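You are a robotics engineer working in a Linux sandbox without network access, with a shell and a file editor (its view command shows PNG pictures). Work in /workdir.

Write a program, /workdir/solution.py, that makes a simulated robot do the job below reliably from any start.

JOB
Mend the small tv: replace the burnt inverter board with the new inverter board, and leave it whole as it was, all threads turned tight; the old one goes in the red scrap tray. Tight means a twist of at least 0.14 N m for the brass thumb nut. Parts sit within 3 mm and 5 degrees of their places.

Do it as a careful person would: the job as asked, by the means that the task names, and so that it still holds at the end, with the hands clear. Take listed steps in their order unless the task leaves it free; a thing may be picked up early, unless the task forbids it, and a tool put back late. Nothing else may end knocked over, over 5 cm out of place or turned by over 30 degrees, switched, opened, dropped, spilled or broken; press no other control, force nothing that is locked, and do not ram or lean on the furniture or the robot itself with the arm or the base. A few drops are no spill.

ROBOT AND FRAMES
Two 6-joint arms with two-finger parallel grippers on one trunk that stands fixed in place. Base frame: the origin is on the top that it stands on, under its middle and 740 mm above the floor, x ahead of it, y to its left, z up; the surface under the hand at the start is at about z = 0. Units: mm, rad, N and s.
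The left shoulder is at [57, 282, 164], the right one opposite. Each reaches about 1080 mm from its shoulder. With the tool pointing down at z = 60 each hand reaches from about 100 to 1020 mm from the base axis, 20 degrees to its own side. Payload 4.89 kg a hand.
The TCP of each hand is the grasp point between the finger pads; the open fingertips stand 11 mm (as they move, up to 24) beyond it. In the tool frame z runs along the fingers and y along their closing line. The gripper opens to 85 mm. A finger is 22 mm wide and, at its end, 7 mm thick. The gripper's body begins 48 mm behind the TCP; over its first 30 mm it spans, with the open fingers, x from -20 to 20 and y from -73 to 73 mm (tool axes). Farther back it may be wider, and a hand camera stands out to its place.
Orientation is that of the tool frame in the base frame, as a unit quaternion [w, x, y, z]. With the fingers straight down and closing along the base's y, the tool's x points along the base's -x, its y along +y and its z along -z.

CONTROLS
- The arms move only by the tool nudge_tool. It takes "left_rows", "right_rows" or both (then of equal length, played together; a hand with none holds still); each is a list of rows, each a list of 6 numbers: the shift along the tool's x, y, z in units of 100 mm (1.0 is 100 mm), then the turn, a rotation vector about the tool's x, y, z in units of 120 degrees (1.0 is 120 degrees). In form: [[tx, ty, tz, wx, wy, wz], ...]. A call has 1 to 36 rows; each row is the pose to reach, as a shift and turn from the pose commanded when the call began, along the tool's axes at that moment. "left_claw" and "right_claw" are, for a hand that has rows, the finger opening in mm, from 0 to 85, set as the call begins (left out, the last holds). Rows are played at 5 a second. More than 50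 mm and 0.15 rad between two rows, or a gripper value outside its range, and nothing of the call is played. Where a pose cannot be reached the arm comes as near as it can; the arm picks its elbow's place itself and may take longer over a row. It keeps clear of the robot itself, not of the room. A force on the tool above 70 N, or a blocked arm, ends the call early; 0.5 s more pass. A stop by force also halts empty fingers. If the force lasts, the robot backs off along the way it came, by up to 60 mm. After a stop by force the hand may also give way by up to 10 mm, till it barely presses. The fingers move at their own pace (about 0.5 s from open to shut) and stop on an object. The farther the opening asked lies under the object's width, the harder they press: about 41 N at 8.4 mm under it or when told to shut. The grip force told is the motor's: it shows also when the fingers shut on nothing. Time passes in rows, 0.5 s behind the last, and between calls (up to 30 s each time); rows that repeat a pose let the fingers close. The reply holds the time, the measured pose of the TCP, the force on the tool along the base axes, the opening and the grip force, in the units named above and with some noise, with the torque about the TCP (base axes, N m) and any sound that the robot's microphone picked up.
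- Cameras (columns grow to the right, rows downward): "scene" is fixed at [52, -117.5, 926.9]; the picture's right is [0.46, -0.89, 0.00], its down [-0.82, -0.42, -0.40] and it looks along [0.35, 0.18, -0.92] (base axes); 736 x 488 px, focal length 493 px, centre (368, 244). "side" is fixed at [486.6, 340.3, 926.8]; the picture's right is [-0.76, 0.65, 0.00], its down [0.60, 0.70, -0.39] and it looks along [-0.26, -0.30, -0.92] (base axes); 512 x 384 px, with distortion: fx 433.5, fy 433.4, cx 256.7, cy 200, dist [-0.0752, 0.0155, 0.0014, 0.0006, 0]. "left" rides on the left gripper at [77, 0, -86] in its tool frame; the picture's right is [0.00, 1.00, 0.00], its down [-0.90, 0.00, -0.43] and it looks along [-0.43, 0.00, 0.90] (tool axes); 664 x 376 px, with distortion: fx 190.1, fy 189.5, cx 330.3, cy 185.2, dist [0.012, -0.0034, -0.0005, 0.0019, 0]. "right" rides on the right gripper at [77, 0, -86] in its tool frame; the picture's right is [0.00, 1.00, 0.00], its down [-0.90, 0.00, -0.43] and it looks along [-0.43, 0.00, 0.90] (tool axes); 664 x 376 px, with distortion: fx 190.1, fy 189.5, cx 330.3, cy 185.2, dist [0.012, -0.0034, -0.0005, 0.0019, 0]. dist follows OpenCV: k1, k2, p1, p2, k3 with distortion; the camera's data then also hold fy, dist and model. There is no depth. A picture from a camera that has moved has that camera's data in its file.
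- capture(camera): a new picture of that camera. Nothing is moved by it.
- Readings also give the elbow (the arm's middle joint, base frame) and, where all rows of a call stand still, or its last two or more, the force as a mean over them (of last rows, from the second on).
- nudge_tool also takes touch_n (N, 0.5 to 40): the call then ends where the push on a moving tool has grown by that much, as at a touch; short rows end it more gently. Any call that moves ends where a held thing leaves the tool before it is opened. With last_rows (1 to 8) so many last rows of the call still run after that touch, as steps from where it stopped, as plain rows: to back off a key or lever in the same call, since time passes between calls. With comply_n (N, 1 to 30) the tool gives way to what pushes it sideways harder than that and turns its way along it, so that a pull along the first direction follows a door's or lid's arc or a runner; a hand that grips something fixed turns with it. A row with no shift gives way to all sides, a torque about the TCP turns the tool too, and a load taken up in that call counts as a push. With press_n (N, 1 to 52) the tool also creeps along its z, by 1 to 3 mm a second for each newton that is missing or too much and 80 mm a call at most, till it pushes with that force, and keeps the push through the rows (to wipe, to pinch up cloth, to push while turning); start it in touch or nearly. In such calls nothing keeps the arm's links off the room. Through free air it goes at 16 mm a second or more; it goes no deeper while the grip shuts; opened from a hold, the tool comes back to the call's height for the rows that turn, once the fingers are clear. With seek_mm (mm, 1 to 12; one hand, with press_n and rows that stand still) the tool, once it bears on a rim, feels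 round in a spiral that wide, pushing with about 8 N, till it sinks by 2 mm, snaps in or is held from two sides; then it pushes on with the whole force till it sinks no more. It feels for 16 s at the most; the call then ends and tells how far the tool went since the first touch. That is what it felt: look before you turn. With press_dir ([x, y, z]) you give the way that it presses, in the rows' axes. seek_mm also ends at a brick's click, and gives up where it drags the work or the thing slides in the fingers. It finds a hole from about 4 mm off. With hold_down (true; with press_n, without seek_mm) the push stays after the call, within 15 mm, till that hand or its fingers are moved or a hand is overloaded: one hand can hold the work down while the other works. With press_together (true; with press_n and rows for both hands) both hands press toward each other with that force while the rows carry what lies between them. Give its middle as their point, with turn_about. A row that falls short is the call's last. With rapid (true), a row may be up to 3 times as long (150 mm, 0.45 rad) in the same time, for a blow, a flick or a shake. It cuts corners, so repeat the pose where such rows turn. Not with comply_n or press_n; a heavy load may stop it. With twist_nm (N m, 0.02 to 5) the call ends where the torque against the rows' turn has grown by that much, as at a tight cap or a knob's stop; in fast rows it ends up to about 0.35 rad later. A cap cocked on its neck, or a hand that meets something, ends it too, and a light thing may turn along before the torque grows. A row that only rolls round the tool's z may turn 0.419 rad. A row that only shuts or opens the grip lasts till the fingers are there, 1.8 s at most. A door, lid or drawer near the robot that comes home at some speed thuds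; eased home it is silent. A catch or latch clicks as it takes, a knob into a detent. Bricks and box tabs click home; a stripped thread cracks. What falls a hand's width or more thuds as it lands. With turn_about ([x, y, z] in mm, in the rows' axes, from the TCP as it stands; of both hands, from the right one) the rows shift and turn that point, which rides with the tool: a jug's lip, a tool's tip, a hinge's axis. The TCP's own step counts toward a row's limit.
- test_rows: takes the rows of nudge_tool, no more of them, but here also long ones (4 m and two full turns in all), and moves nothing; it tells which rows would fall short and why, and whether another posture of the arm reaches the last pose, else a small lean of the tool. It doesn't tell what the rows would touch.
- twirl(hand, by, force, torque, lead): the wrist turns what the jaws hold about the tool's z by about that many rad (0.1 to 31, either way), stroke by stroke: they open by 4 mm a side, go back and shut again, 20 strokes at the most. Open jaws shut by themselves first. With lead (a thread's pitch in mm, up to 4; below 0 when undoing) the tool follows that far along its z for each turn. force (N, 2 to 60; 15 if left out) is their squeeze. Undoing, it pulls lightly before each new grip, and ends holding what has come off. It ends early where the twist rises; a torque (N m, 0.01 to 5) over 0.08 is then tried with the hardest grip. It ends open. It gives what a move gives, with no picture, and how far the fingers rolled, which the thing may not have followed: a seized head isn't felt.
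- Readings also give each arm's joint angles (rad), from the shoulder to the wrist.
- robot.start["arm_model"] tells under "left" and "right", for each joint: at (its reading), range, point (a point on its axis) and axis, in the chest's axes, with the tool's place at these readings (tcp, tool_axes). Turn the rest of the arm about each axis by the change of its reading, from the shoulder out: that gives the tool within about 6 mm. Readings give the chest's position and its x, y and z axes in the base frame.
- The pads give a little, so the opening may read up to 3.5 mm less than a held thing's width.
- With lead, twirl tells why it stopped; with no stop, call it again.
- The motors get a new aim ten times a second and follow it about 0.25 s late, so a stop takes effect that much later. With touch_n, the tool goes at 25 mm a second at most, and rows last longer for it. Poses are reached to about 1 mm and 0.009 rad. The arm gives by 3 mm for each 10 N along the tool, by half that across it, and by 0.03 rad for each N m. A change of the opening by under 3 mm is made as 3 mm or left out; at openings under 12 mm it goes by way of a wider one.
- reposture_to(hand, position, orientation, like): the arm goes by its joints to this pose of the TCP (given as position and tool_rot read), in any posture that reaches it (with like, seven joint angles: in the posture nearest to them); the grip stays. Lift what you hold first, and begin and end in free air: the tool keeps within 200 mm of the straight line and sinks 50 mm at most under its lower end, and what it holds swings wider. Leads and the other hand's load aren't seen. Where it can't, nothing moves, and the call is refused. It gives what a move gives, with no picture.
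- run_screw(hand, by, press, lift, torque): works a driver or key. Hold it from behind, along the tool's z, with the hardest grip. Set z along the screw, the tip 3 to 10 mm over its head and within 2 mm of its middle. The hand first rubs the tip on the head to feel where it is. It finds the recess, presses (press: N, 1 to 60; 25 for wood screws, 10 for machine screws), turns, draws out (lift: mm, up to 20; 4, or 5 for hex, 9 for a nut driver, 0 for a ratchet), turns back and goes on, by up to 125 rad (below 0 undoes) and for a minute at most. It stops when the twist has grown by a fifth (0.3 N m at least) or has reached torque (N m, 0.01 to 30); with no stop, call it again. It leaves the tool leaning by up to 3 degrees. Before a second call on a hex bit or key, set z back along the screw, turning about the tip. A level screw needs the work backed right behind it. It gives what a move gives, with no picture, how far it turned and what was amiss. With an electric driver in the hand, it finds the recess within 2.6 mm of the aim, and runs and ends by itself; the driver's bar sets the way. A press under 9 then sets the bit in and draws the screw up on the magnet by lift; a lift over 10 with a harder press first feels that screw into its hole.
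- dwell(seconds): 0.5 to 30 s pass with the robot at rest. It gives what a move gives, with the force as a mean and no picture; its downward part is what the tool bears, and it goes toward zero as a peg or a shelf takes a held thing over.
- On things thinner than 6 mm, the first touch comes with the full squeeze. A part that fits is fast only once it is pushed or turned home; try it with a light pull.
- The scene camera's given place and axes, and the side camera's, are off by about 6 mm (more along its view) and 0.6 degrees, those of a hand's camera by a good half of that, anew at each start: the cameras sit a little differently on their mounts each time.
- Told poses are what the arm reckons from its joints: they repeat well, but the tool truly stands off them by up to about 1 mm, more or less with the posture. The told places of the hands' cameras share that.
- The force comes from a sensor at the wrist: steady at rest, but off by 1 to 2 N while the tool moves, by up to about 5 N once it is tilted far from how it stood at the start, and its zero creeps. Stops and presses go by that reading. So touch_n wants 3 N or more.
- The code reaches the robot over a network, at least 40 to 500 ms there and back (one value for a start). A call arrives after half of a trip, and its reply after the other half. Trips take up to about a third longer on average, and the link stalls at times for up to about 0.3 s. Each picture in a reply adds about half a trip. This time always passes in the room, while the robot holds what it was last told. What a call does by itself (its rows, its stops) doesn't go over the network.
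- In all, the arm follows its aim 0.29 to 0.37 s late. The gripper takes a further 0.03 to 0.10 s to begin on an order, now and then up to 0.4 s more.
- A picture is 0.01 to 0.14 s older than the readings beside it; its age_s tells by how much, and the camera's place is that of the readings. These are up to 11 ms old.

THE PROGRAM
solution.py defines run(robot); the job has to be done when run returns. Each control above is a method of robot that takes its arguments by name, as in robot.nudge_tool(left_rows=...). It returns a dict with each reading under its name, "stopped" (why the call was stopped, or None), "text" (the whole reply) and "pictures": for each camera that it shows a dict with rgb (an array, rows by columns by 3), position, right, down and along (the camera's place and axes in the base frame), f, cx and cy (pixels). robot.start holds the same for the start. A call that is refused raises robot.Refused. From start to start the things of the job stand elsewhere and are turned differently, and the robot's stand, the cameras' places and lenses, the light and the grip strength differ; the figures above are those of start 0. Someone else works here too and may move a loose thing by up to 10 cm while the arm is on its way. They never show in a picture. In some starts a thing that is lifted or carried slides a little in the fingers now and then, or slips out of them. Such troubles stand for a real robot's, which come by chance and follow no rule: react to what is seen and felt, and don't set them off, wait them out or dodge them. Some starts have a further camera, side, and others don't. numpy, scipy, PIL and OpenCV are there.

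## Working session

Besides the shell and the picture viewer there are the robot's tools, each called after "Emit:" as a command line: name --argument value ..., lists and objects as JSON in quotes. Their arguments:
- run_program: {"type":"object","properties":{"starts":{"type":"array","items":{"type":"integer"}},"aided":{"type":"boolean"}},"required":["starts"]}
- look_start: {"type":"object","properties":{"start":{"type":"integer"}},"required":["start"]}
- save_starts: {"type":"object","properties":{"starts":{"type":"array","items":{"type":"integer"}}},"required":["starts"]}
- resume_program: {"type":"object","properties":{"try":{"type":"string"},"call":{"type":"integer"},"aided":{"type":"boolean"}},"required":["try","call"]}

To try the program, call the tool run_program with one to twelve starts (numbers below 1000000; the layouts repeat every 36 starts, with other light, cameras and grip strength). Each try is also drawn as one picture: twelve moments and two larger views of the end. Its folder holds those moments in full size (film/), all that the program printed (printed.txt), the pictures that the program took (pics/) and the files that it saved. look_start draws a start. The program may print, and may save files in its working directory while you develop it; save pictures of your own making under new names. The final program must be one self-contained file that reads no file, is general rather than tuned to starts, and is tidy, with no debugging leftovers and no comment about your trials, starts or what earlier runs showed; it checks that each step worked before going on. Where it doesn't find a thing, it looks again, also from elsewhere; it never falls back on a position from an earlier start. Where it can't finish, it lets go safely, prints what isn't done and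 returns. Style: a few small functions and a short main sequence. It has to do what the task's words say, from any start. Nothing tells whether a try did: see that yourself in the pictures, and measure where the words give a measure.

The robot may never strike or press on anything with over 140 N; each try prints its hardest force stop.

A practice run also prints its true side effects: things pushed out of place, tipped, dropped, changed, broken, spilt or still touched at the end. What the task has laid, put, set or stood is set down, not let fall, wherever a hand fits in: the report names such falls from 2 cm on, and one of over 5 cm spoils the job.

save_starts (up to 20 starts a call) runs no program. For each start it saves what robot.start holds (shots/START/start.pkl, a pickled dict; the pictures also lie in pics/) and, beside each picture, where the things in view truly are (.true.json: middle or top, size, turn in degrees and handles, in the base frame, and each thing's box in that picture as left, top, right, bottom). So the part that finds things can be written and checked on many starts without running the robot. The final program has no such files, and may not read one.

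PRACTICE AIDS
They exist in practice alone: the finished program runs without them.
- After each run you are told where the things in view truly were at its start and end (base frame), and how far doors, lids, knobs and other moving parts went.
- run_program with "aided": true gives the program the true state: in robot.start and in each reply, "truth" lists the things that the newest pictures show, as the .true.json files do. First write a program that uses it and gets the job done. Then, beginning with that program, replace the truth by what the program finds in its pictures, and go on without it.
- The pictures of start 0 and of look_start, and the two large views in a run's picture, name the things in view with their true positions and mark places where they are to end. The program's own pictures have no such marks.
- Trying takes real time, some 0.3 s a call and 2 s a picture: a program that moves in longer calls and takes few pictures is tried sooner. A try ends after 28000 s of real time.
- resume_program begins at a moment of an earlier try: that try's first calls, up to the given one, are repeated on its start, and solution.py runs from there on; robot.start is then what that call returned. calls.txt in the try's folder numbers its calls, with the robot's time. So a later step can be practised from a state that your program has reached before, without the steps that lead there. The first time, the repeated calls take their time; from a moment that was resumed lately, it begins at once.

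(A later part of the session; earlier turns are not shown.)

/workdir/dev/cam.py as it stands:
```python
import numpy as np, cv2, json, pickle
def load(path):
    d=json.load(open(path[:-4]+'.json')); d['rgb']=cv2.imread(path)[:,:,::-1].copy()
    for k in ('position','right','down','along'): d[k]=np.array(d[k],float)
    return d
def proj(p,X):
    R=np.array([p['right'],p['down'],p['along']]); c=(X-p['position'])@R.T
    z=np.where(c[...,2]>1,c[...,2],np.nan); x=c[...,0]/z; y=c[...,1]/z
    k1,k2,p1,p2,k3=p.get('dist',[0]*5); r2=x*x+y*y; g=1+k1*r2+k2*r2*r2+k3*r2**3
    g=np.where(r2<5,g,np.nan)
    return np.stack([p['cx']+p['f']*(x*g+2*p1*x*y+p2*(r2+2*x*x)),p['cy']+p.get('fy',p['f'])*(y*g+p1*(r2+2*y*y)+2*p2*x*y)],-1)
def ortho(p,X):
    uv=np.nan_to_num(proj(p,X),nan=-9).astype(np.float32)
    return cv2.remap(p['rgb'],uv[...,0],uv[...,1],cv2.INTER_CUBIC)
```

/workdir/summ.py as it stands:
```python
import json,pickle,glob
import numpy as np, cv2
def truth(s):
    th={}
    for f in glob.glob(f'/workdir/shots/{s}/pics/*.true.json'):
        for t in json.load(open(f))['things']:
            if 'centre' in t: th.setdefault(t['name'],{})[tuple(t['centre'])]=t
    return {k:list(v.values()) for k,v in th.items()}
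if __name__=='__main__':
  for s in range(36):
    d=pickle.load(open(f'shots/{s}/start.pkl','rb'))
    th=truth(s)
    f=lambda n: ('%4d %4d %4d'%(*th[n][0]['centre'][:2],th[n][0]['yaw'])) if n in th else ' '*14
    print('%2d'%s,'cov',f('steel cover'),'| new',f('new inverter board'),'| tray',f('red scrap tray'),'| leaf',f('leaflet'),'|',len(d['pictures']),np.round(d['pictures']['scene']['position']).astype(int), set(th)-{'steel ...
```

View /workdir/pics/z.png

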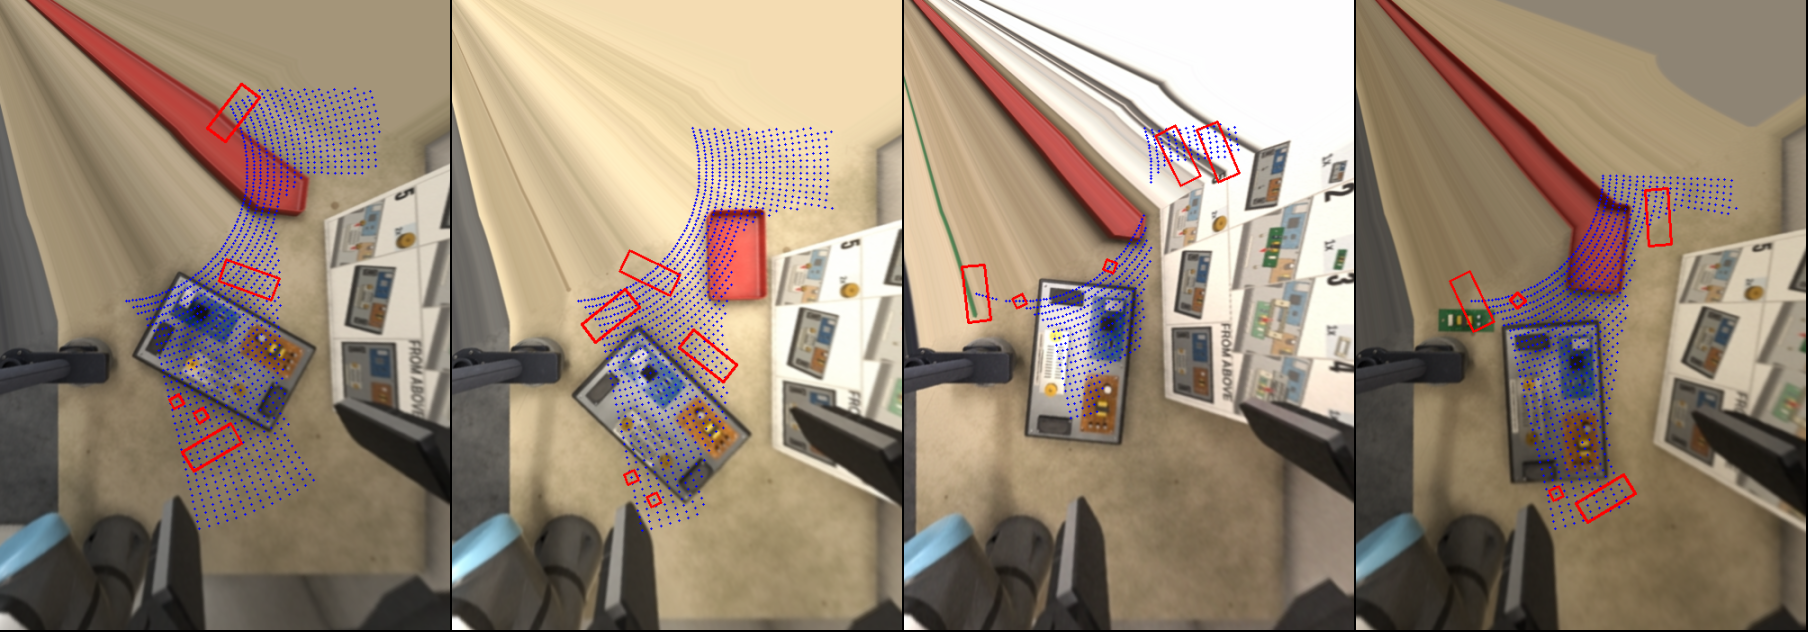

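```bash
cd /workdir/src; wc -l *.py; cat a_head.py b_vision.py
```

```text
   55 a_head.py
  167 b_vision.py
  134 c_motion.py
   91 d_things.py
  293 e_job.py
   22 guard.py
   24 lab.py
   18 t1.py
   22 t2.py
   20 t3.py
   19 t4.py
   17 t5.py
   45 x1.py
   22 x2.py
  949 total
"""Replace the burnt inverter board of the small TV, working with the left hand and its camera.

A pose is (x, y, z, yaw, pitch, roll) in mm and degrees. A hand's pose has all
angles at zero when its fingers point down and close along the base's y.
"""
import functools
import itertools
from dataclasses import dataclass

import cv2
import numpy as np
from scipy.optimize import least_squares
from scipy.spatial.transform import Rotation


class Trouble(Exception):
    """A step did not work."""


# ---------------------------------------------------------------- poses

def pose(x=0, y=0, z=0, yaw=0, pitch=0, roll=0):
    return np.array([x, y, z, yaw, pitch, roll], float)


def attitude(p):
    return Rotation.from_euler('ZYX', p[3:], degrees=True)


def placed(p, points):
    return attitude(p).apply(points) + p[:3]


def compose(a, b):
    """The pose that is b in the frame of a."""
    return np.r_[placed(a, b[:3]), (attitude(a) * attitude(b)).as_euler('ZYX', degrees=True)]


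def inverse(p):
    back = attitude(p).inv()
    return np.r_[-back.apply(p[:3]), back.as_euler('ZYX', degrees=True)]


def at_height(p, z):
    return np.r_[p[:2], z, p[3:]]


def wrap(angle):
    return (angle + 180) % 360 - 180


def apart(a, b):
    return np.linalg.norm(a[:3] - b[:3])


# ---------------------------------------------------------------- seeing

# Colour contrasts (weights of red, green, blue) by which an outline's inside stands out.
LIGHT, DARK, ANY = (.33, .33, .33), (-.33, -.33, -.33), (0, 0, 0)
BLUE, WARM, GREEN, RED = (-.45, 0, .45), (.45, 0, -.45), (-.6, .6, 0), (.4, -.4, 0)
CELL = 3.0  # mm, in views that are redrawn from above


def box(x0, x1, y0, y1, z, contrast, wall=0):
    """A rectangle's edge points: rows of x, y, z, outward normal, height of the wall below, contrast."""
    corners = np.array([(x0, y0), (x1, y0), (x1, y1), (x0, y1), (x0, y0)], float)
    rows = []
    for a, b, normal in zip(corners, corners[1:], [(0, -1), (1, 0), (0, 1), (-1, 0)]):
        for point in np.linspace(a, b, round(np.linalg.norm(b - a) / 3) + 1)[1:-1]:
            rows.append([*point, z, *normal, 0, wall, *contrast])
    return np.array(rows)


def ring(x, y, radius, z, contrast, wall=0):
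    turns = np.linspace(0, 2 * np.pi, max(12, round(3 * radius)), endpoint=False)
    return np.array([[x + radius * np.cos(t), y + radius * np.sin(t), z, np.cos(t), np.sin(t), 0, wall, *contrast]
                     for t in turns])


class View:
    """A picture. The mount is the camera's shift (mm) and turn (degrees) from where it is told to be."""

    def __init__(self, picture, mount, opening=None):
        self.picture, self.mount = picture, mount
        self.rgb = cv2.GaussianBlur(picture['rgb'].astype(np.float32), (0, 0), 0.7)
        self.clear = np.zeros(self.rgb.shape[:2], np.uint8)
        self.clear[4:-4, 4:-4] = 1
        if opening is not None:
            for side in (1, -1):
                finger = [(0.72 * opening, 199), (opening + 22, 199), (opening + 30, 240), (opening + 85, 240),
                          (opening + 230, 376), (0, 376), (0, 292), (0.72 * opening, 292)]
                cv2.fillPoly(self.clear, [np.int32([(picture['cx'] + side * u, v) for u, v in finger])], 0)

    def project(self, points, mount=None):
        p, mount = self.picture, self.mount if mount is None else mount
        ray = (points - p['position']) @ np.array([p['right'], p['down'], p['along']]).T - mount[:3]
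        ray = ray @ Rotation.from_rotvec(mount[3:], degrees=True).as_matrix()
        x, y = np.moveaxis(np.clip(ray[..., :2] / np.maximum(ray[..., 2:], 1), -2.2, 2.2), -1, 0)
        k1, k2, p1, p2, k3 = p.get('dist', np.zeros(5))
        r2 = x * x + y * y
        gain = 1 + r2 * (k1 + r2 * (k2 + r2 * k3))
        u = x * gain + 2 * p1 * x * y + p2 * (r2 + 2 * x * x)
        v = y * gain + 2 * p2 * x * y + p1 * (r2 + 2 * y * y)
        return np.stack([p['cx'] + p['f'] * u, p['cy'] + p.get('fy', p['f']) * v], -1)

    def hide(self, points):
        """Leave out the part of the picture that these points span."""
        cv2.fillConvexPoly(self.clear, cv2.convexHull(np.int32(self.project(points))), 0)

    def shows(self, px):
        u, v = np.moveaxis(np.clip(px, 0, np.array(self.clear.shape[::-1]) - 1).astype(int), -1, 0)
        return self.clear[v, u] > 0

    def sample(self, px):
        return cv2.remap(self.rgb, np.float32(px), None, cv2.INTER_CUBIC, borderMode=cv2.BORDER_REPLICATE)

    def from_above(self, xs, ys, z):
        """The colours on a level grid, and which of them are in view."""
        px = self.project(np.stack(np.broadcast_arrays(xs[None], ys[:, None], z), -1))
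        return self.sample(px), self.shows(px)

    def outline(self, shape, at):
        """The shape's edge points; a wall that faces the camera shows its foot."""
        eye = placed(inverse(at), np.array(self.picture['position'], float))
        facing = ((eye - shape[:, :3]) * shape[:, 3:6]).sum(1) > 0
        return shape[:, :3] - np.outer(facing * shape[:, 6], [0, 0, 1])

    def edges(self, shape, at, reach):
        """Per point of the shape: the edge within reach pixels, its normal, its strength and how far off it is."""
        points = self.outline(shape, at)
        px = self.project(placed(at, points))
        along = self.project(placed(at, points + 0.5 * np.cross([0, 0, 1], shape[:, 3:6]))) - px
        along /= np.linalg.norm(along, axis=1, keepdims=True) + 1e-9
        normal = np.c_[-along[:, 1], along[:, 0]]
        steps = np.arange(-reach - 1, reach + 1.1, 0.5)
        strip = px[:, None] + steps[:, None] * normal[:, None]
        profile = sum(self.sample(strip + k * along[:, None]) for k in (-0.8, 0, 0.8)) / 3
        drop, contrast = profile[:, :-2] - profile[:, 2:], shape[:, None, 7:]
        slope = np.where(contrast.any(2), (drop * contrast).sum(2), np.sqrt((drop ** 2).mean(2)))
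        before, here, after, steps = slope[:, :-2], slope[:, 1:-1], slope[:, 2:], steps[2:-2]
        peaks = np.where((here >= before) & (here > after) & (here > 0), here, 0)
        best = np.arange(len(px)), (np.sqrt(peaks) * np.exp(-(steps / reach) ** 2)).argmax(1)
        bend = np.minimum(before[best] - 2 * here[best] + after[best], -1e-6)
        offset = steps[best[1]] + np.clip(0.25 * (before[best] - after[best]) / bend, -.5, .5)
        return px + offset[:, None] * normal, normal, np.where(self.shows(px), peaks[best], np.nan), offset


def fit(shape, views, starts, slack, reaches=(4, 3, 2, 2)):
    """Lay the shape's edges on those of the views, from a first guess of its pose in each. The slack tells
    how far each number of the pose may stray; six more numbers let the views' camera mount move too."""
    first = np.r_[starts[0], views[0].mount]
    state, free = first.copy(), np.flatnonzero(slack)
    stiffness = 1 / np.array(slack, float)[free] ** 2
    for reach in reaches:
        outlines = [view.outline(shape, start) for view, start in zip(views, starts)]
        found = [view.edges(shape, start, reach) for view, start in zip(views, starts)]
        edge, normal, strength, _ = map(np.concatenate, zip(*found))
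        trust = np.clip(np.nan_to_num(strength) / 5, 0, 1) + 1e-9

        def misses(trial):
            px = [view.project(placed(trial[:6], points), trial[6:]) for view, points in zip(views, outlines)]
            return ((np.vstack(px) - edge) * normal).sum(1)

        for _ in range(4):
            miss = misses(state)
            rates = np.array([(misses(state + 0.01 * np.eye(12)[i]) - miss) / 0.01 for i in free])
            scale = max(0.3 * reach, 1.5 * np.average(abs(miss), weights=trust))
            weighted = rates * trust / (1 + (miss / scale) ** 2) ** 2
            state[free] -= np.linalg.solve(weighted @ rates.T + np.diag(stiffness),
                                           weighted @ miss + stiffness * (state - first)[free])
        views[0].mount[:], starts = state[6:], [state[:6]] * len(views)
    return state[:6]


def agreement(shape, view, at):
    """The share of the shape's edges in view that the picture bears out."""
    _, _, strength, offset = view.edges(shape, at, 2)
    return np.sum((strength > 2.5) & (abs(offset) < 0.8)) / max(np.isfinite(strength).sum(), 0.5 * len(shape))


def best_fit(shape, view, starts, slack):
    """The best fit from several starts, or None if the view bears none of them out."""
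    fits = [fit(shape, [view], [start], slack) for start in starts]
    best = max(fits, key=lambda p: agreement(shape, view, p), default=None)
    return best if fits and agreement(shape, view, best) > 0.62 else None


def search(shape, view, around, span):
    """A few level poses within span of a place at which the shape's edges meet like ones in the view."""
    shape = shape[np.linspace(0, len(shape) - 1, min(len(shape), 70)).astype(int)]
    margin, cells = int(np.hypot(*shape[:, :2].T).max() / CELL) + 1, int(2 * span / CELL) + 1
    steps = (np.arange(cells + 2 * margin) - margin) * CELL - span

    @functools.cache
    def slopes(z):
        colours, seen = view.from_above(around[0] + steps, around[1] + steps, around[2] + z)
        colours = cv2.GaussianBlur(np.log(np.maximum(colours, 0) + 20), (0, 0), 0.7)
        return [cv2.Sobel(colours, -1, *axis) * seen[..., None] for axis in ((1, 0), (0, 1))]

    @functools.cache
    def votes(z, contrast, direction):
        gx, gy = (slope @ np.float32(contrast if any(contrast) else LIGHT) for slope in slopes(z))
        c, s = np.float32([np.cos(direction * np.pi / 8), np.sin(direction * np.pi / 8)])
        inward = -(gx * c + gy * s) if any(contrast) else abs(gx * c + gy * s)
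        return cv2.dilate(np.maximum(inward - abs(gx * s - gy * c), 0) / (np.hypot(gx, gy) + 0.3), np.ones((2, 2)))

    ranked = []
    for yaw in np.arange(0, 360, 3.0):
        score = np.zeros((cells, cells), np.float32)
        corners = np.rint(placed(pose(yaw=yaw), shape[:, :3])[:, :2] / CELL).astype(int) + margin
        directions = np.rint((np.degrees(np.arctan2(shape[:, 4], shape[:, 3])) + yaw) / 22.5) % 16
        for point, (i, j), direction in zip(shape, corners, directions):
            score += votes(point[2], tuple(point[7:]), direction)[j:j + cells, i:i + cells]
        _, best, _, cell = cv2.minMaxLoc(score)
        ranked.append((best, pose(*(around[:2] + CELL * (np.array(cell) - 0.5) - span), around[2], wrap(yaw))))
    chosen = []
    for _, p in sorted(ranked, key=lambda entry: -entry[0]):
        if all(apart(p, q) > 12 or abs(wrap(p[3] - q[3])) > 20 for q in chosen):
            chosen.append(p)
    return chosen[:5]
```

```bash
cd /workdir/src; cat c_motion.py d_things.py
```

```text
# ---------------------------------------------------------------- moving

ARM_AXIS = np.array([60.0, 420.0])  # the left arm swings about this upright
ARM_OFFSET = 127                    # its hand stands this far to the side of its plane
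INNER_LANE = 275                    # nearest to the upright that the hand can go at any yaw
WRIST_RANGE = 160
HOVER = 110                         # at this height what the hand carries clears the TV
FINGERS_DOWN = Rotation.from_euler('y', 180, degrees=True)


def polar(p):
    """Bearing and distance from the left arm's upright."""
    x, y = p[:2] - ARM_AXIS
    return np.degrees(np.arctan2(y, x)), np.hypot(x, y)


def neutral_yaw(p):
    """The left hand's yaw at this place with its wrist in the middle of its range."""
    bearing, distance = polar(p)
    return bearing + np.degrees(np.arcsin(ARM_OFFSET / max(distance, 2 * ARM_OFFSET)))


def wrist(p):
    return wrap(p[3] - neutral_yaw(p))


def above(p):
    return at_height(p, max(HOVER, p[2]))


def route(a, b):
    """Waypoints of the left hand that swing close to its base, clear of the post and the leaflet."""
    (bearing_a, distance_a), (bearing_b, distance_b) = polar(a), polar(b)
    lane = max(INNER_LANE, min(distance_a, distance_b) - 6 * abs(bearing_b - bearing_a))
    corners = np.array([[bearing_a, distance_a, a[2], wrist(a), *a[4:]], [bearing_a, lane, a[2], wrist(a), *a[4:]],
                        [bearing_b, lane, b[2], wrist(b), *b[4:]], [bearing_b, distance_b, b[2], wrist(b), *b[4:]]])
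    if np.hypot(*(a[:2] - b[:2])) < 40:
        corners = corners[[0, 3]]
    path = np.vstack([np.linspace(p, q, 10) for p, q in zip(corners, corners[1:])])
    bearing = np.radians(path[:, 0])
    path[:, :2] = ARM_AXIS + path[:, 1:2] * np.c_[np.cos(bearing), np.sin(bearing)]
    path[:, 3] += [neutral_yaw(p) for p in path]
    return path


def spaced(path, step, turn):
    """Poses along the path, at most step mm and turn degrees apart, without its first."""
    path = np.array(path)
    path[:, 3] = np.unwrap(path[:, 3], period=360)
    change = np.diff(path, axis=0)
    effort = np.maximum(np.linalg.norm(change[:, :3], axis=1) / step, np.linalg.norm(change[:, 3:], axis=1) / turn)
    marks = np.r_[0, np.cumsum(effort + 1e-6)]
    wanted = np.linspace(0, marks[-1], int(marks[-1]) + 2)[1:]
    return np.array([np.interp(wanted, marks, column) for column in path.T]).T


class Hand:
    """One arm. It keeps both the pose that is measured and the aim from which rows count."""

    def __init__(self, robot, name):
        self.robot, self.name = robot, name
        self.mount = np.zeros(6)
        self.read(robot.start)
        self.aim = self.pose

    def read(self, reply):
        w, x, y, z = reply[self.name + '_tool_rot']
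        angles = (Rotation.from_quat([x, y, z, w]) * FINGERS_DOWN).as_euler('ZYX', degrees=True)
        self.pose = np.r_[reply[self.name + '_position'], angles]
        self.opening = reply[self.name + '_gripper_width']
        self.stopped = reply['stopped'] or ''

    def rows(self, path):
        to_tool = (attitude(self.aim) * FINGERS_DOWN).inv()
        rows, turn = [], np.zeros(3)
        for p in path:
            short = (to_tool * attitude(p) * FINGERS_DOWN).as_rotvec(degrees=True)
            long = short * (1 - 360 / max(np.linalg.norm(short), 1e-9))
            turn = min(short, long, key=lambda option: np.linalg.norm(option - turn))
            rows.append([*(to_tool.apply(p[:3] - self.aim[:3]) / 100).tolist(), *(turn / 120).tolist()])
        return rows

    def nudge(self, path, opening=None, **options):
        """Play these poses as rows; true if the last was reached."""
        if opening is not None:
            options[self.name + '_claw'] = opening
        reply = self.robot.nudge_tool(**{self.name + '_rows': self.rows(path)}, **options)
        self.read(reply)
        reached = not self.stopped and 'out of reach' not in reply['text']
        if reached:
            error = self.pose - path[-1]
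            self.aim = path[-1] + 0.25 * np.r_[error[:3], wrap(error[3:])]
        elif "row's line" in self.stopped:
            self.aim = at_height(path[-1], self.pose[2])
        else:
            self.aim = self.pose
        return reached

    def follow(self, path, step=45, **options):
        path = spaced([self.aim, *path], step, 8)
        return all(self.nudge(path[first:first + 36], **options) for first in range(0, len(path), 36))

    def travel(self, target, **options):
        if not self.follow(route(self.aim, target), **options):
            raise Trouble(f'the {self.name} hand did not get where it was sent: {self.stopped or "out of reach"}')

    def feel(self, z, force=5, step=5):
        """Move straight up or down until something resists; true if nothing did."""
        return self.follow([at_height(self.aim, z)], step, touch_n=force)

    def can_reach(self, target):
        """Whether the hand can travel to above the target and come down to it."""
        if abs(wrist(target)) > WRIST_RANGE:
            return False
        path = [*spaced(route(self.aim, above(target)), 80, 35), *spaced([above(target), target], 14, 35)]
        try:
            return 'fall short' not in self.robot.test_rows(**{self.name + '_rows': self.rows(path)})['text']
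        except self.robot.Refused:
            return False

    def set_opening(self, opening):
        self.nudge([self.aim], opening)

    def twirl(self, **options):
        """Turn a nut; gives the angle that the fingers rolled."""
        reply = self.robot.twirl(hand=self.name, **options)
        self.read(reply)
        self.aim = self.pose
        return abs(reply['fingers rolled'])

    def look(self):
        return View(self.robot.capture(camera=self.name)['pictures'][self.name], self.mount, self.opening)


# ---------------------------------------------------------------- the things

@dataclass
class Grasp:
    hand: np.ndarray  # the hand's pose in the thing's frame
    width: float
    opening: float


@dataclass(eq=False)
class Thing:
    """A thing's frame has its origin at the height of its underside."""
    name: str
    outline: np.ndarray           # edges that show from afar
    details: np.ndarray           # edges that show from near
    extent: tuple                 # least and greatest x, least and greatest y, height
    symmetry: float = 360         # the turn after which it looks the same
    grasps: tuple = ()            # the first is the one to mount it with
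    seat: np.ndarray = None       # its pose in the TV's frame when mounted
    mounted: bool = False
    pose: np.ndarray = None

    @property
    def shape(self):
        return np.vstack([self.outline, *self.details])

    def corners(self):
        x0, x1, y0, y1, height = self.extent
        return placed(self.pose, np.array(list(itertools.product((x0, x1), (y0, y1), (0, height))), float))

    def gap(self, points):
        """Level distance of the points from the thing."""
        x0, x1, y0, y1, _ = self.extent
        local = placed(inverse(self.pose), points)[:, :2]
        return np.linalg.norm(local - np.clip(local, (x0, y0), (x1, y1)), axis=1)


def grasps(height, ways):
    """Upright grasps first, then leaning ones with the fingertips as low. A way is yaw, width, opening."""
    options = []
    for lean, (yaw, width, opening) in itertools.product((0, 20, 40, 55), ways):
        c, s = np.cos(np.radians(lean)), np.sin(np.radians(lean))
        hand = compose(pose(yaw=yaw), pose(16 * s, 0, height + 23 * (c - 1) + 11 * s, pitch=lean))
        options.append(Grasp(hand, width, opening))
    return tuple(options)


def television():
    """Its frame stands midway between the studs; it is known by its blue and its orange board."""
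    boards = np.vstack([box(-139.8, -10.2, 62.7, 132.5, 35.1, BLUE), box(19.7, 139.6, 62.9, 132.9, 34.9, WARM)])
    return Thing('TV', boards, [], (-170, 170, -55, 155, 60))


def scrap_tray():
    return Thing('scrap tray', box(-95, 95, -60, 60, 23, RED, wall=8), [], (-95, 95, -60, 60, 25), 180)


def inverter(name, laminate, windings, mounted):
    """It is held by its transformer; its connector lies towards +x, as the label in the TV asks."""
    outline = np.vstack([box(-61.7, 61.7, -24.65, 24.65, 1.2, laminate), box(26.6, 36, -12.2, 12.2, 8.5, RED),
                         box(-16.1, 16.1, -9.3, 9.3, 12.7, windings, wall=8)])
    details = [ring(x, 0, 3, 1.2, ANY) for x in (-STUD, STUD)] + [ring(-31, y, 3.3, 12.5, ANY) for y in (-8, 8)]
    ways = [(0, 26, 40), (180, 26, 40), (90, 32, 37), (-90, 32, 37)]
    return Thing(name, outline, details, PLATE, 360, grasps(27.5, ways), pose(z=37), mounted)


def insulating_frame():
    outline = np.vstack([box(-62, 62, -25, 25, 15, ANY, wall=15), box(-42, 42, -21, 21, 15, ANY)])
    details = [ring(x, 0, 3.2, 15, DARK) for x in (-STUD, STUD)]
    ways = [(0, 50, 68), (180, 50, 68)]
    return Thing('insulating frame', outline, details, PLATE, 180, grasps(24.5, ways), pose(z=38.6), True)


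def steel_cover():
    details = [box(x - 1.2, x + 1.2, y - 6.45, y + 6.45, 1.2, DARK) for x in range(-30, 31, 6) for y in (-10, 10)]
    details += [ring(x, 0, 3.2, 1.2, ANY) for x in (-STUD, STUD)]
    ways = [(0, 50, 68), (180, 50, 68)]
    return Thing('steel cover', box(-62, 62, -25, 25, 1.2, ANY), details, PLATE, 180, grasps(24, ways),
                 pose(z=53.6), True)


def thumb_nut(x):
    ways = [(yaw, 22, 35) for yaw in (0, 90, -90, 180)]
    return Thing('thumb nut', ring(0, 0, 11.3, 12.8, WARM, wall=12), [ring(0, 0, 2.5, 12.8, DARK)],
                 (-12, 12, -12, 12, 13), 1, grasps(27.2, ways), pose(x, 0, 54.8), True)


STUD = 52
PLATE = (-62, 62, -25, 25, 15)
```

```bash
cd /workdir/src; cat e_job.py; cat guard.py lab.py
```

```text
# ---------------------------------------------------------------- the work

LOOKOUTS = (pose(330, 300, 400), pose(250, 0, 380, -60), pose(130, 120, 380, -170), pose(330, 300, 400, 140))
RIGHT_HAND_REST = pose(255, -158, 680, 30)
PITCH, THREAD = 0.8, 4.8  # of the studs, and how far a nut runs down on them


class Bench:
    """The left hand, the things, and what is known of where they are."""

    def __init__(self, robot):
        self.robot, self.hand = robot, Hand(robot, 'left')
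        self.tv, self.tray = television(), scrap_tray()
        self.old = inverter('burnt board', DARK, ANY, mounted=True)
        self.new = inverter('new board', GREEN, WARM, mounted=False)
        self.frame, self.cover = insulating_frame(), steel_cover()
        self.nuts = [thumb_nut(-STUD), thumb_nut(STUD)]
        self.things = [self.tv, self.tray, self.old, self.new, self.frame, self.cover, *self.nuts]
        self.held = self.grasp = None
        self.spots = np.zeros((0, 3))

    # ---- finding

    def look(self):
        """A view from the hand. What it holds is measured in it and then left out of it."""
        view, thing = self.hand.look(), self.held
        if thing:
            expected = compose(self.hand.pose, inverse(self.grasp.hand))
            starts = [compose(expected, pose(x, 0, z)) for x in (0, -3, 3, -7, 7) for z in (0, -5)]
            seen = best_fit(thing.shape, view, starts, (5, 5, 3, 3, 0 if thing in self.nuts else 3))
            thing.pose = expected if seen is None else seen
            self.grasp = Grasp(compose(inverse(thing.pose), self.hand.pose), self.grasp.width, self.grasp.opening)
            view.hide(thing.corners())
        return view

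    def spot(self, thing, view, span):
        """Seek a thing within span of where it was; true if the view shows it."""
        around = pose(220, 50) if thing.pose is None else at_height(thing.pose, 0)
        starts = [compose(p, pose(x)) for p in search(thing.outline, view, around, span) for x in (0, -3, 3)]
        twins = [other.pose for other in self.nuts if thing in self.nuts and other is not thing]
        seen = best_fit(thing.shape, view, [p for p in starts if all(apart(p, q) > 20 for q in twins)], (20, 20, 8, 8))
        if seen is None or abs(seen[2]) > 15:
            return False
        seen = fit(thing.shape, [view], [at_height(seen, 0)], (20, 20, 0, 8))
        seen[3] -= thing.symmetry * round((seen[3] - around[3]) / thing.symmetry)
        thing.pose = seen
        for part in self.things:
            if part.mounted and thing is self.tv:
                part.pose = compose(seen, part.seat)
        return True

    def find(self, thing):
        """Look for a thing from one place after another."""
        near = [] if thing.pose is None else [pose(*thing.pose[:2], z, neutral_yaw(thing.pose) + turn)
                                              for z, turn in ((150, 0), (200, 100), (200, -100))]
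        for lookout, span in [*((p, 160) for p in near), *((p, 450) for p in LOOKOUTS)]:
            if self.hand.can_reach(lookout):
                self.hand.travel(lookout)
                if self.spot(thing, self.look(), span):
                    return
        if not self.spot(thing, View(self.robot.capture(camera='scene')['pictures']['scene'], np.zeros(6)), 450):
            raise Trouble(f'the {thing.name} is nowhere to be seen')

    def still_there(self, thing, view):
        """Measure a thing anew; false if it had to be sought elsewhere or has moved much."""
        before = thing.pose
        if not self.spot(thing, view, 130):
            self.find(thing)
            return False
        return apart(before, thing.pose) < 12 and abs(wrap(before[3] - thing.pose[3])) < 8

    def prepare(self):
        """Move the right arm aside, find the things, measure the camera's mount and map the bare table."""
        right = Hand(self.robot, 'right')
        for hand, p in ((self.hand, at_height(self.hand.aim, 420)), (right, at_height(right.aim, 450)),
                        (self.hand, LOOKOUTS[0]), (right, RIGHT_HAND_REST)):
            if not hand.follow([p]):
                raise Trouble(f'the {hand.name} hand cannot get clear')
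        views = []
        for lookout in LOOKOUTS:
            self.hand.travel(lookout)
            views.append(self.look())
        for thing in (self.tv, self.tray, self.new):
            if not any(self.spot(thing, view, 450) for view in views):
                self.find(thing)
        if not any(self.calibrate() for _ in range(3)):
            raise Trouble('the hand camera cannot be matched to the TV')
        self.spots = free_spots(views, self.things)

    def calibrate(self):
        """Find the mount with which views of the TV from all sides agree; true if they do."""
        tv, views, starts = self.tv, [], []
        for z, turn in ((200, 135), (130, 135), (130, 45), (130, -45), (130, -135), (HOVER, wrist(tv.pose))):
            self.hand.travel(pose(*tv.pose[:2], z, neutral_yaw(tv.pose) + turn))
            view = self.look()
            seen = best_fit(tv.shape, view, search(tv.shape, view, tv.pose, 40), (20, 20, 15, 8))
            if seen is not None:
                views.append(view)
                starts.append(seen)
        if len(views) > 3:
            starts[0] = at_height(starts[0], 0)
            seen = fit(tv.shape, views, starts, (30, 30, 0, 10, 0, 0, 5, 5, 8, .5, .5, .5), (4, 4, 3, 2, 2))
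            if min(agreement(tv.shape, view, seen) for view in views) > 0.62:
                return self.spot(tv, views[-1], 40)
        self.hand.mount[:] = 0
        self.find(tv)
        return False

    # ---- places: each gives the poses at which a thing may be set down there

    def on_table(self, thing):
        others = [other for other in self.things if other is not thing and not other.mounted]
        length, room = (0, 42) if thing in self.nuts else (35, 55)
        spots = self.spots[np.argsort(np.linalg.norm(self.spots[:, :2] - thing.pose[:2], axis=1))]
        options = []
        for turn in (0, 90, -90):
            yaws = np.array([neutral_yaw(p) for p in spots]) + turn
            half = length * np.c_[np.cos(np.radians(yaws)), np.sin(np.radians(yaws)), 0 * yaws]
            gaps = np.min([other.gap(spots + side * half) for other in others for side in (-1, 0, 1)], axis=0)
            options += [(i, pose(*spots[i], yaws[i])) for i in np.flatnonzero(gaps > room)[:40:13]]
        return [p for _, p in sorted(options, key=lambda option: option[0])]

    def in_tray(self, thing):
        shifts = itertools.product((0, 18, -18), (0, 22, -22), (0, 180))
        return [compose(self.tray.pose, pose(x, y, 4, yaw)) for x, y, yaw in shifts]

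    def on_studs(self, thing):
        return [compose(self.tv.pose, thing.seat + pose(z=THREAD if thing in self.nuts else 0))]

    # ---- handling

    def target(self, thing, grasp, place):
        """The first pose of the place at which the hand can set the thing down in this grasp."""
        return next((p for p in place(thing) if self.hand.can_reach(compose(p, grasp.hand))), None)

    def choose_grasp(self, thing, place):
        """A grasp that serves for the place or, failing that, for shifting the thing to a better spot."""
        for aim, options in ((place, thing.grasps[:1] if place == self.on_studs else thing.grasps),
                             (self.on_table, thing.grasps)):
            for grasp in options:
                if self.hand.can_reach(compose(thing.pose, grasp.hand)) and self.target(thing, grasp, aim) is not None:
                    return grasp, aim
        raise Trouble(f'the {thing.name} is out of reach')

    def come_down_on(self, thing, grasp):
        """Lower the open fingers around a thing, after a fresh look at it."""
        self.hand.travel(above(compose(thing.pose, grasp.hand)), opening=grasp.opening)
        if not self.still_there(self.tv if thing.mounted else thing, self.look()):
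            raise Trouble(f'the {thing.name} was not where it had been')
        goal = compose(thing.pose, grasp.hand)
        self.hand.travel(above(goal))
        self.hand.feel(goal[2])
        if self.hand.pose[2] > goal[2] + 3:
            raise Trouble(f'the fingers met something above the {thing.name}')

    def pick(self, thing, grasp):
        self.come_down_on(thing, grasp)
        if thing.mounted and thing in self.nuts:
            self.unscrew()
        self.hand.set_opening(grasp.width - 10)
        if abs(self.hand.opening - grasp.width) > 4:
            raise Trouble(f'the fingers missed the {thing.name}')
        if not self.hand.feel(HOVER, force=12) and self.hand.opening > grasp.width - 4:
            raise Trouble(f'the {thing.name} does not come free')
        self.held, self.grasp, thing.mounted = thing, grasp, False

    def hover(self, thing, place):
        """Carry the held thing to above its place, and measure both; gives the hand's pose for setting it down."""
        support = {self.on_studs: self.tv, self.in_tray: self.tray}.get(place)
        target = self.target(thing, self.grasp, place)
        if target is None:
            raise Trouble(f'no place for the {thing.name} is in reach')
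        self.hand.travel(above(compose(target, self.grasp.hand)), step=35)
        view = self.look()
        if support:
            target = compose(inverse(support.pose), target)
            if not self.still_there(support, view):
                raise Trouble(f'the {support.name} was not where it had been')
            target = compose(support.pose, target)
        return compose(target, self.grasp.hand)

    def put(self, thing, place):
        """Lower the held thing until it rests at the height of its place, and let go."""
        goal = self.hover(thing, place)
        self.hand.travel(above(goal))
        self.hand.feel(goal[2] - 4, step=4)
        if place == self.on_studs and self.hand.pose[2] > goal[2] + 2:
            self.hand.nudge([self.hand.aim] * 3, press_n=6, seek_mm=3)
            self.hand.feel(goal[2] - 4, step=4)
        if not -3.5 < self.hand.pose[2] - goal[2] < (2 if place == self.on_studs else 4):
            if place == self.on_table:
                self.spots = self.spots[np.linalg.norm(self.spots[:, :2] - goal[:2], axis=1) > 70]
            raise Trouble(f'the {thing.name} did not come to rest at its place')
        thing.pose = compose(self.hand.pose, inverse(self.grasp.hand))
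        self.hand.set_opening(self.grasp.opening)
        self.held, thing.mounted = None, place == self.on_studs
        self.hand.follow([above(self.hand.aim)], step=20)

    def recover(self):
        """After trouble: note if the load is gone, and rise."""
        if self.held:
            self.hand.set_opening(self.grasp.width - 10)
            if self.hand.opening < self.grasp.width - 4:
                self.held.pose = pose(*compose(self.hand.pose, inverse(self.grasp.hand))[:4])
                self.held = None
        if not self.held:
            self.hand.set_opening(min(self.hand.opening + 12, 85))
        self.hand.follow([above(self.hand.aim)], step=20)

    def bring(self, thing, place):
        """Move a thing to a place, trying again after any trouble."""
        aim = place
        for _ in range(10):
            try:
                if not self.held:
                    grasp, aim = self.choose_grasp(thing, place)
                    self.pick(thing, grasp)
                self.put(thing, aim)
                if aim == place:
                    return
            except Trouble as trouble:
                last = trouble
                self.recover()
        raise last

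    # ---- nuts

    def unscrew(self):
        for _ in range(6):
            self.hand.twirl(by=-20, lead=-PITCH, force=35)
            if 'come off' in self.hand.stopped:
                return
        raise Trouble('a thumb nut does not come off')

    def tighten(self, nut):
        """Run a nut down from the top of its thread until the twist is well above what counts as tight."""
        grasp = nut.grasps[0]
        self.come_down_on(nut, Grasp(grasp.hand + pose(z=THREAD), grasp.width, grasp.opening))
        rolled = 0
        for torque in (0.25, 0.25, 0.25, 0.25, 0.21, 0.18):
            self.hand.feel(nut.seat[2] + grasp.hand[2] + max(THREAD - PITCH * rolled / (2 * np.pi), 0))
            rolled += self.hand.twirl(by=16, lead=PITCH, force=25, torque=torque)
            if 'twist' in self.hand.stopped:
                break
        else:
            raise Trouble('a thumb nut does not get tight')
        self.hand.follow([above(self.hand.aim)], step=20)


def free_spots(views, things):
    """Points of bare table with nothing tall near the hand's way to them from the inner lane."""
    xs, ys = np.arange(-200., 800, 10), np.arange(-600., 800, 10)
    points = np.stack(np.broadcast_arrays(xs[None], ys[:, None], 0), -1)
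    known = np.min([thing.gap(points.reshape(-1, 3)) for thing in things], axis=0).reshape(len(ys), -1) < 40
    distance = np.linalg.norm(points[..., :2] - ARM_AXIS, axis=-1)
    bare = known | (distance < 240)
    for view in views:
        colours, seen = view.from_above(xs, ys, 0)
        tint = cv2.blur(np.diff(np.log(np.maximum(colours, 0) + 10), axis=-1), (3, 3))
        table = np.median(tint[seen & ~known & (np.hypot(*np.moveaxis(points[..., :2] - (200, 100), -1, 0)) < 280)], 0)
        bare |= seen & (abs(tint - table) < 0.05).all(-1)
    bare = cv2.morphologyEx(np.uint8(bare), cv2.MORPH_CLOSE, np.ones((3, 3)))
    room = 10 * cv2.distanceTransform(bare, cv2.DIST_L2, 5)
    bearings, distances = np.radians(np.arange(-110, 30, 1.5)), np.arange(INNER_LANE + 15, 830, 15.)
    spots = ARM_AXIS + distances[None, :, None] * np.c_[np.cos(bearings), np.sin(bearings)][:, None]
    cells = np.float32((spots - (xs[0], ys[0])) / 10)
    way = np.minimum.accumulate(cv2.remap(room, cells, None, cv2.INTER_LINEAR), axis=1)
    return np.c_[spots[way > 105], np.zeros((way > 105).sum())]


def steps(bench):
    yield 'finding the things', bench.prepare
    for part in (*bench.nuts, bench.cover, bench.frame):
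        yield f'taking off the {part.name}', functools.partial(bench.bring, part, bench.on_table)
    yield 'putting the burnt board in the tray', functools.partial(bench.bring, bench.old, bench.in_tray)
    for part in (bench.new, bench.frame, bench.cover):
        yield f'mounting the {part.name}', functools.partial(bench.bring, part, bench.on_studs)
    for nut in bench.nuts:
        yield 'starting a thumb nut', functools.partial(bench.bring, nut, bench.on_studs)
        yield 'tightening a thumb nut', functools.partial(bench.tighten, nut)


def run(robot):
    bench = Bench(robot)
    todo = list(steps(bench))
    try:
        while todo:
            todo[0][1]()
            todo.pop(0)
        print('The TV is mended.')
    except (Trouble, robot.Refused) as trouble:
        print(f'Stopped: {trouble}. Not done: {"; ".join(name for name, _ in todo)}.')
    bench.hand.follow([at_height(bench.hand.aim, 250)])

import time, pickle
np.set_printoptions(suppress=True, precision=1, linewidth=200)
class Guard:
    def __init__(s,robot,calls=900,secs=2400):
        s._r=robot; s.start=robot.start; s.Refused=robot.Refused; s._c=calls; s._t=time.time(); s._s=secs; s._n=0; s.spent={}; s.truth={}; s.last=robot.start; s.note(robot.start)
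    def note(s,r):
        seen={}
        for t in r.get('truth',[]):
            if 'centre' in t: seen.setdefault(t['name'],[]).append(t)
        s.truth.update(seen); s.seen=seen
    def __getattr__(s,name):
        def f(**kw):
            s._n+=1
            if s._n>s._c or time.time()-s._t>s._s: raise SystemExit('budget')
            t=time.time(); r=getattr(s._r,name)(**kw); a=s.spent.setdefault(name,[0,0.]); a[0]+=1; a[1]+=time.time()-t
            if name=='capture': s.note(r)
            if 'clock' in r: s.last=r
            s.reply=r
            return r
        return f
    def report(s): print('real',round(time.time()-s._t),{k:(v[0],round(v[1])) for k,v in s.spent.items()})
import sys,glob,ast,re,time,pickle
sys.path.insert(0,'/workdir/dev'); sys.path.insert(0,'/workdir')
import os
for part in ('a_head','b_vision','c_motion','d_things'):
    if os.path.exists(f'/workdir/src/{part}.py'): exec(open(f'/workdir/src/{part}.py').read())
from cam import load; from mont import mont
from summ import truth
np.set_printoptions(suppress=True,precision=2,linewidth=170)
def pics(run):
    """pictures of an x1 run: tag, opening, hand pose, truth, file"""
    f=sorted(glob.glob(f'/workdir/runs/{run}/pics/*left.png'))[1:]; out=[]
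    for l,x in zip([l for l in open(f'/workdir/runs/{run}/log.txt') if l.startswith('PIC')],f):
        m=re.match(r'PIC \d+ (\S+) (\S+) (\[.*?\]) (.*)',l); out.append((m[1],float(m[2]),np.array(eval(m[3])),eval(m[4]),x))
    return out
def draw(v,items,scale=3,crop=None,mask=False):
    im=v.picture['rgb'][:,:,::-1].copy()
    if mask: im[v.clear==0]=im[v.clear==0]//2+np.uint8([60,0,60])
    im=cv2.resize(im,None,fx=scale,fy=scale,interpolation=cv2.INTER_CUBIC)
    for shape,p in items:
        px=v.project(placed(p,v.outline(shape,p))); _,_,st,off=v.edges(shape,p,2)
        for q,s,f in zip(px,st,off):
            cv2.circle(im,tuple(np.round(((q+.5)*scale-.5)*4).astype(int).tolist()),4,((255,255,0) if s>2.5 and abs(f)<.8 else (0,0,255)) if s==s else (255,0,255),-1,cv2.LINE_AA,2)
    if crop: im=im[int(crop[1]*scale):int(crop[3]*scale),int(crop[0]*scale):int(crop[2]*scale)]
    return im
```

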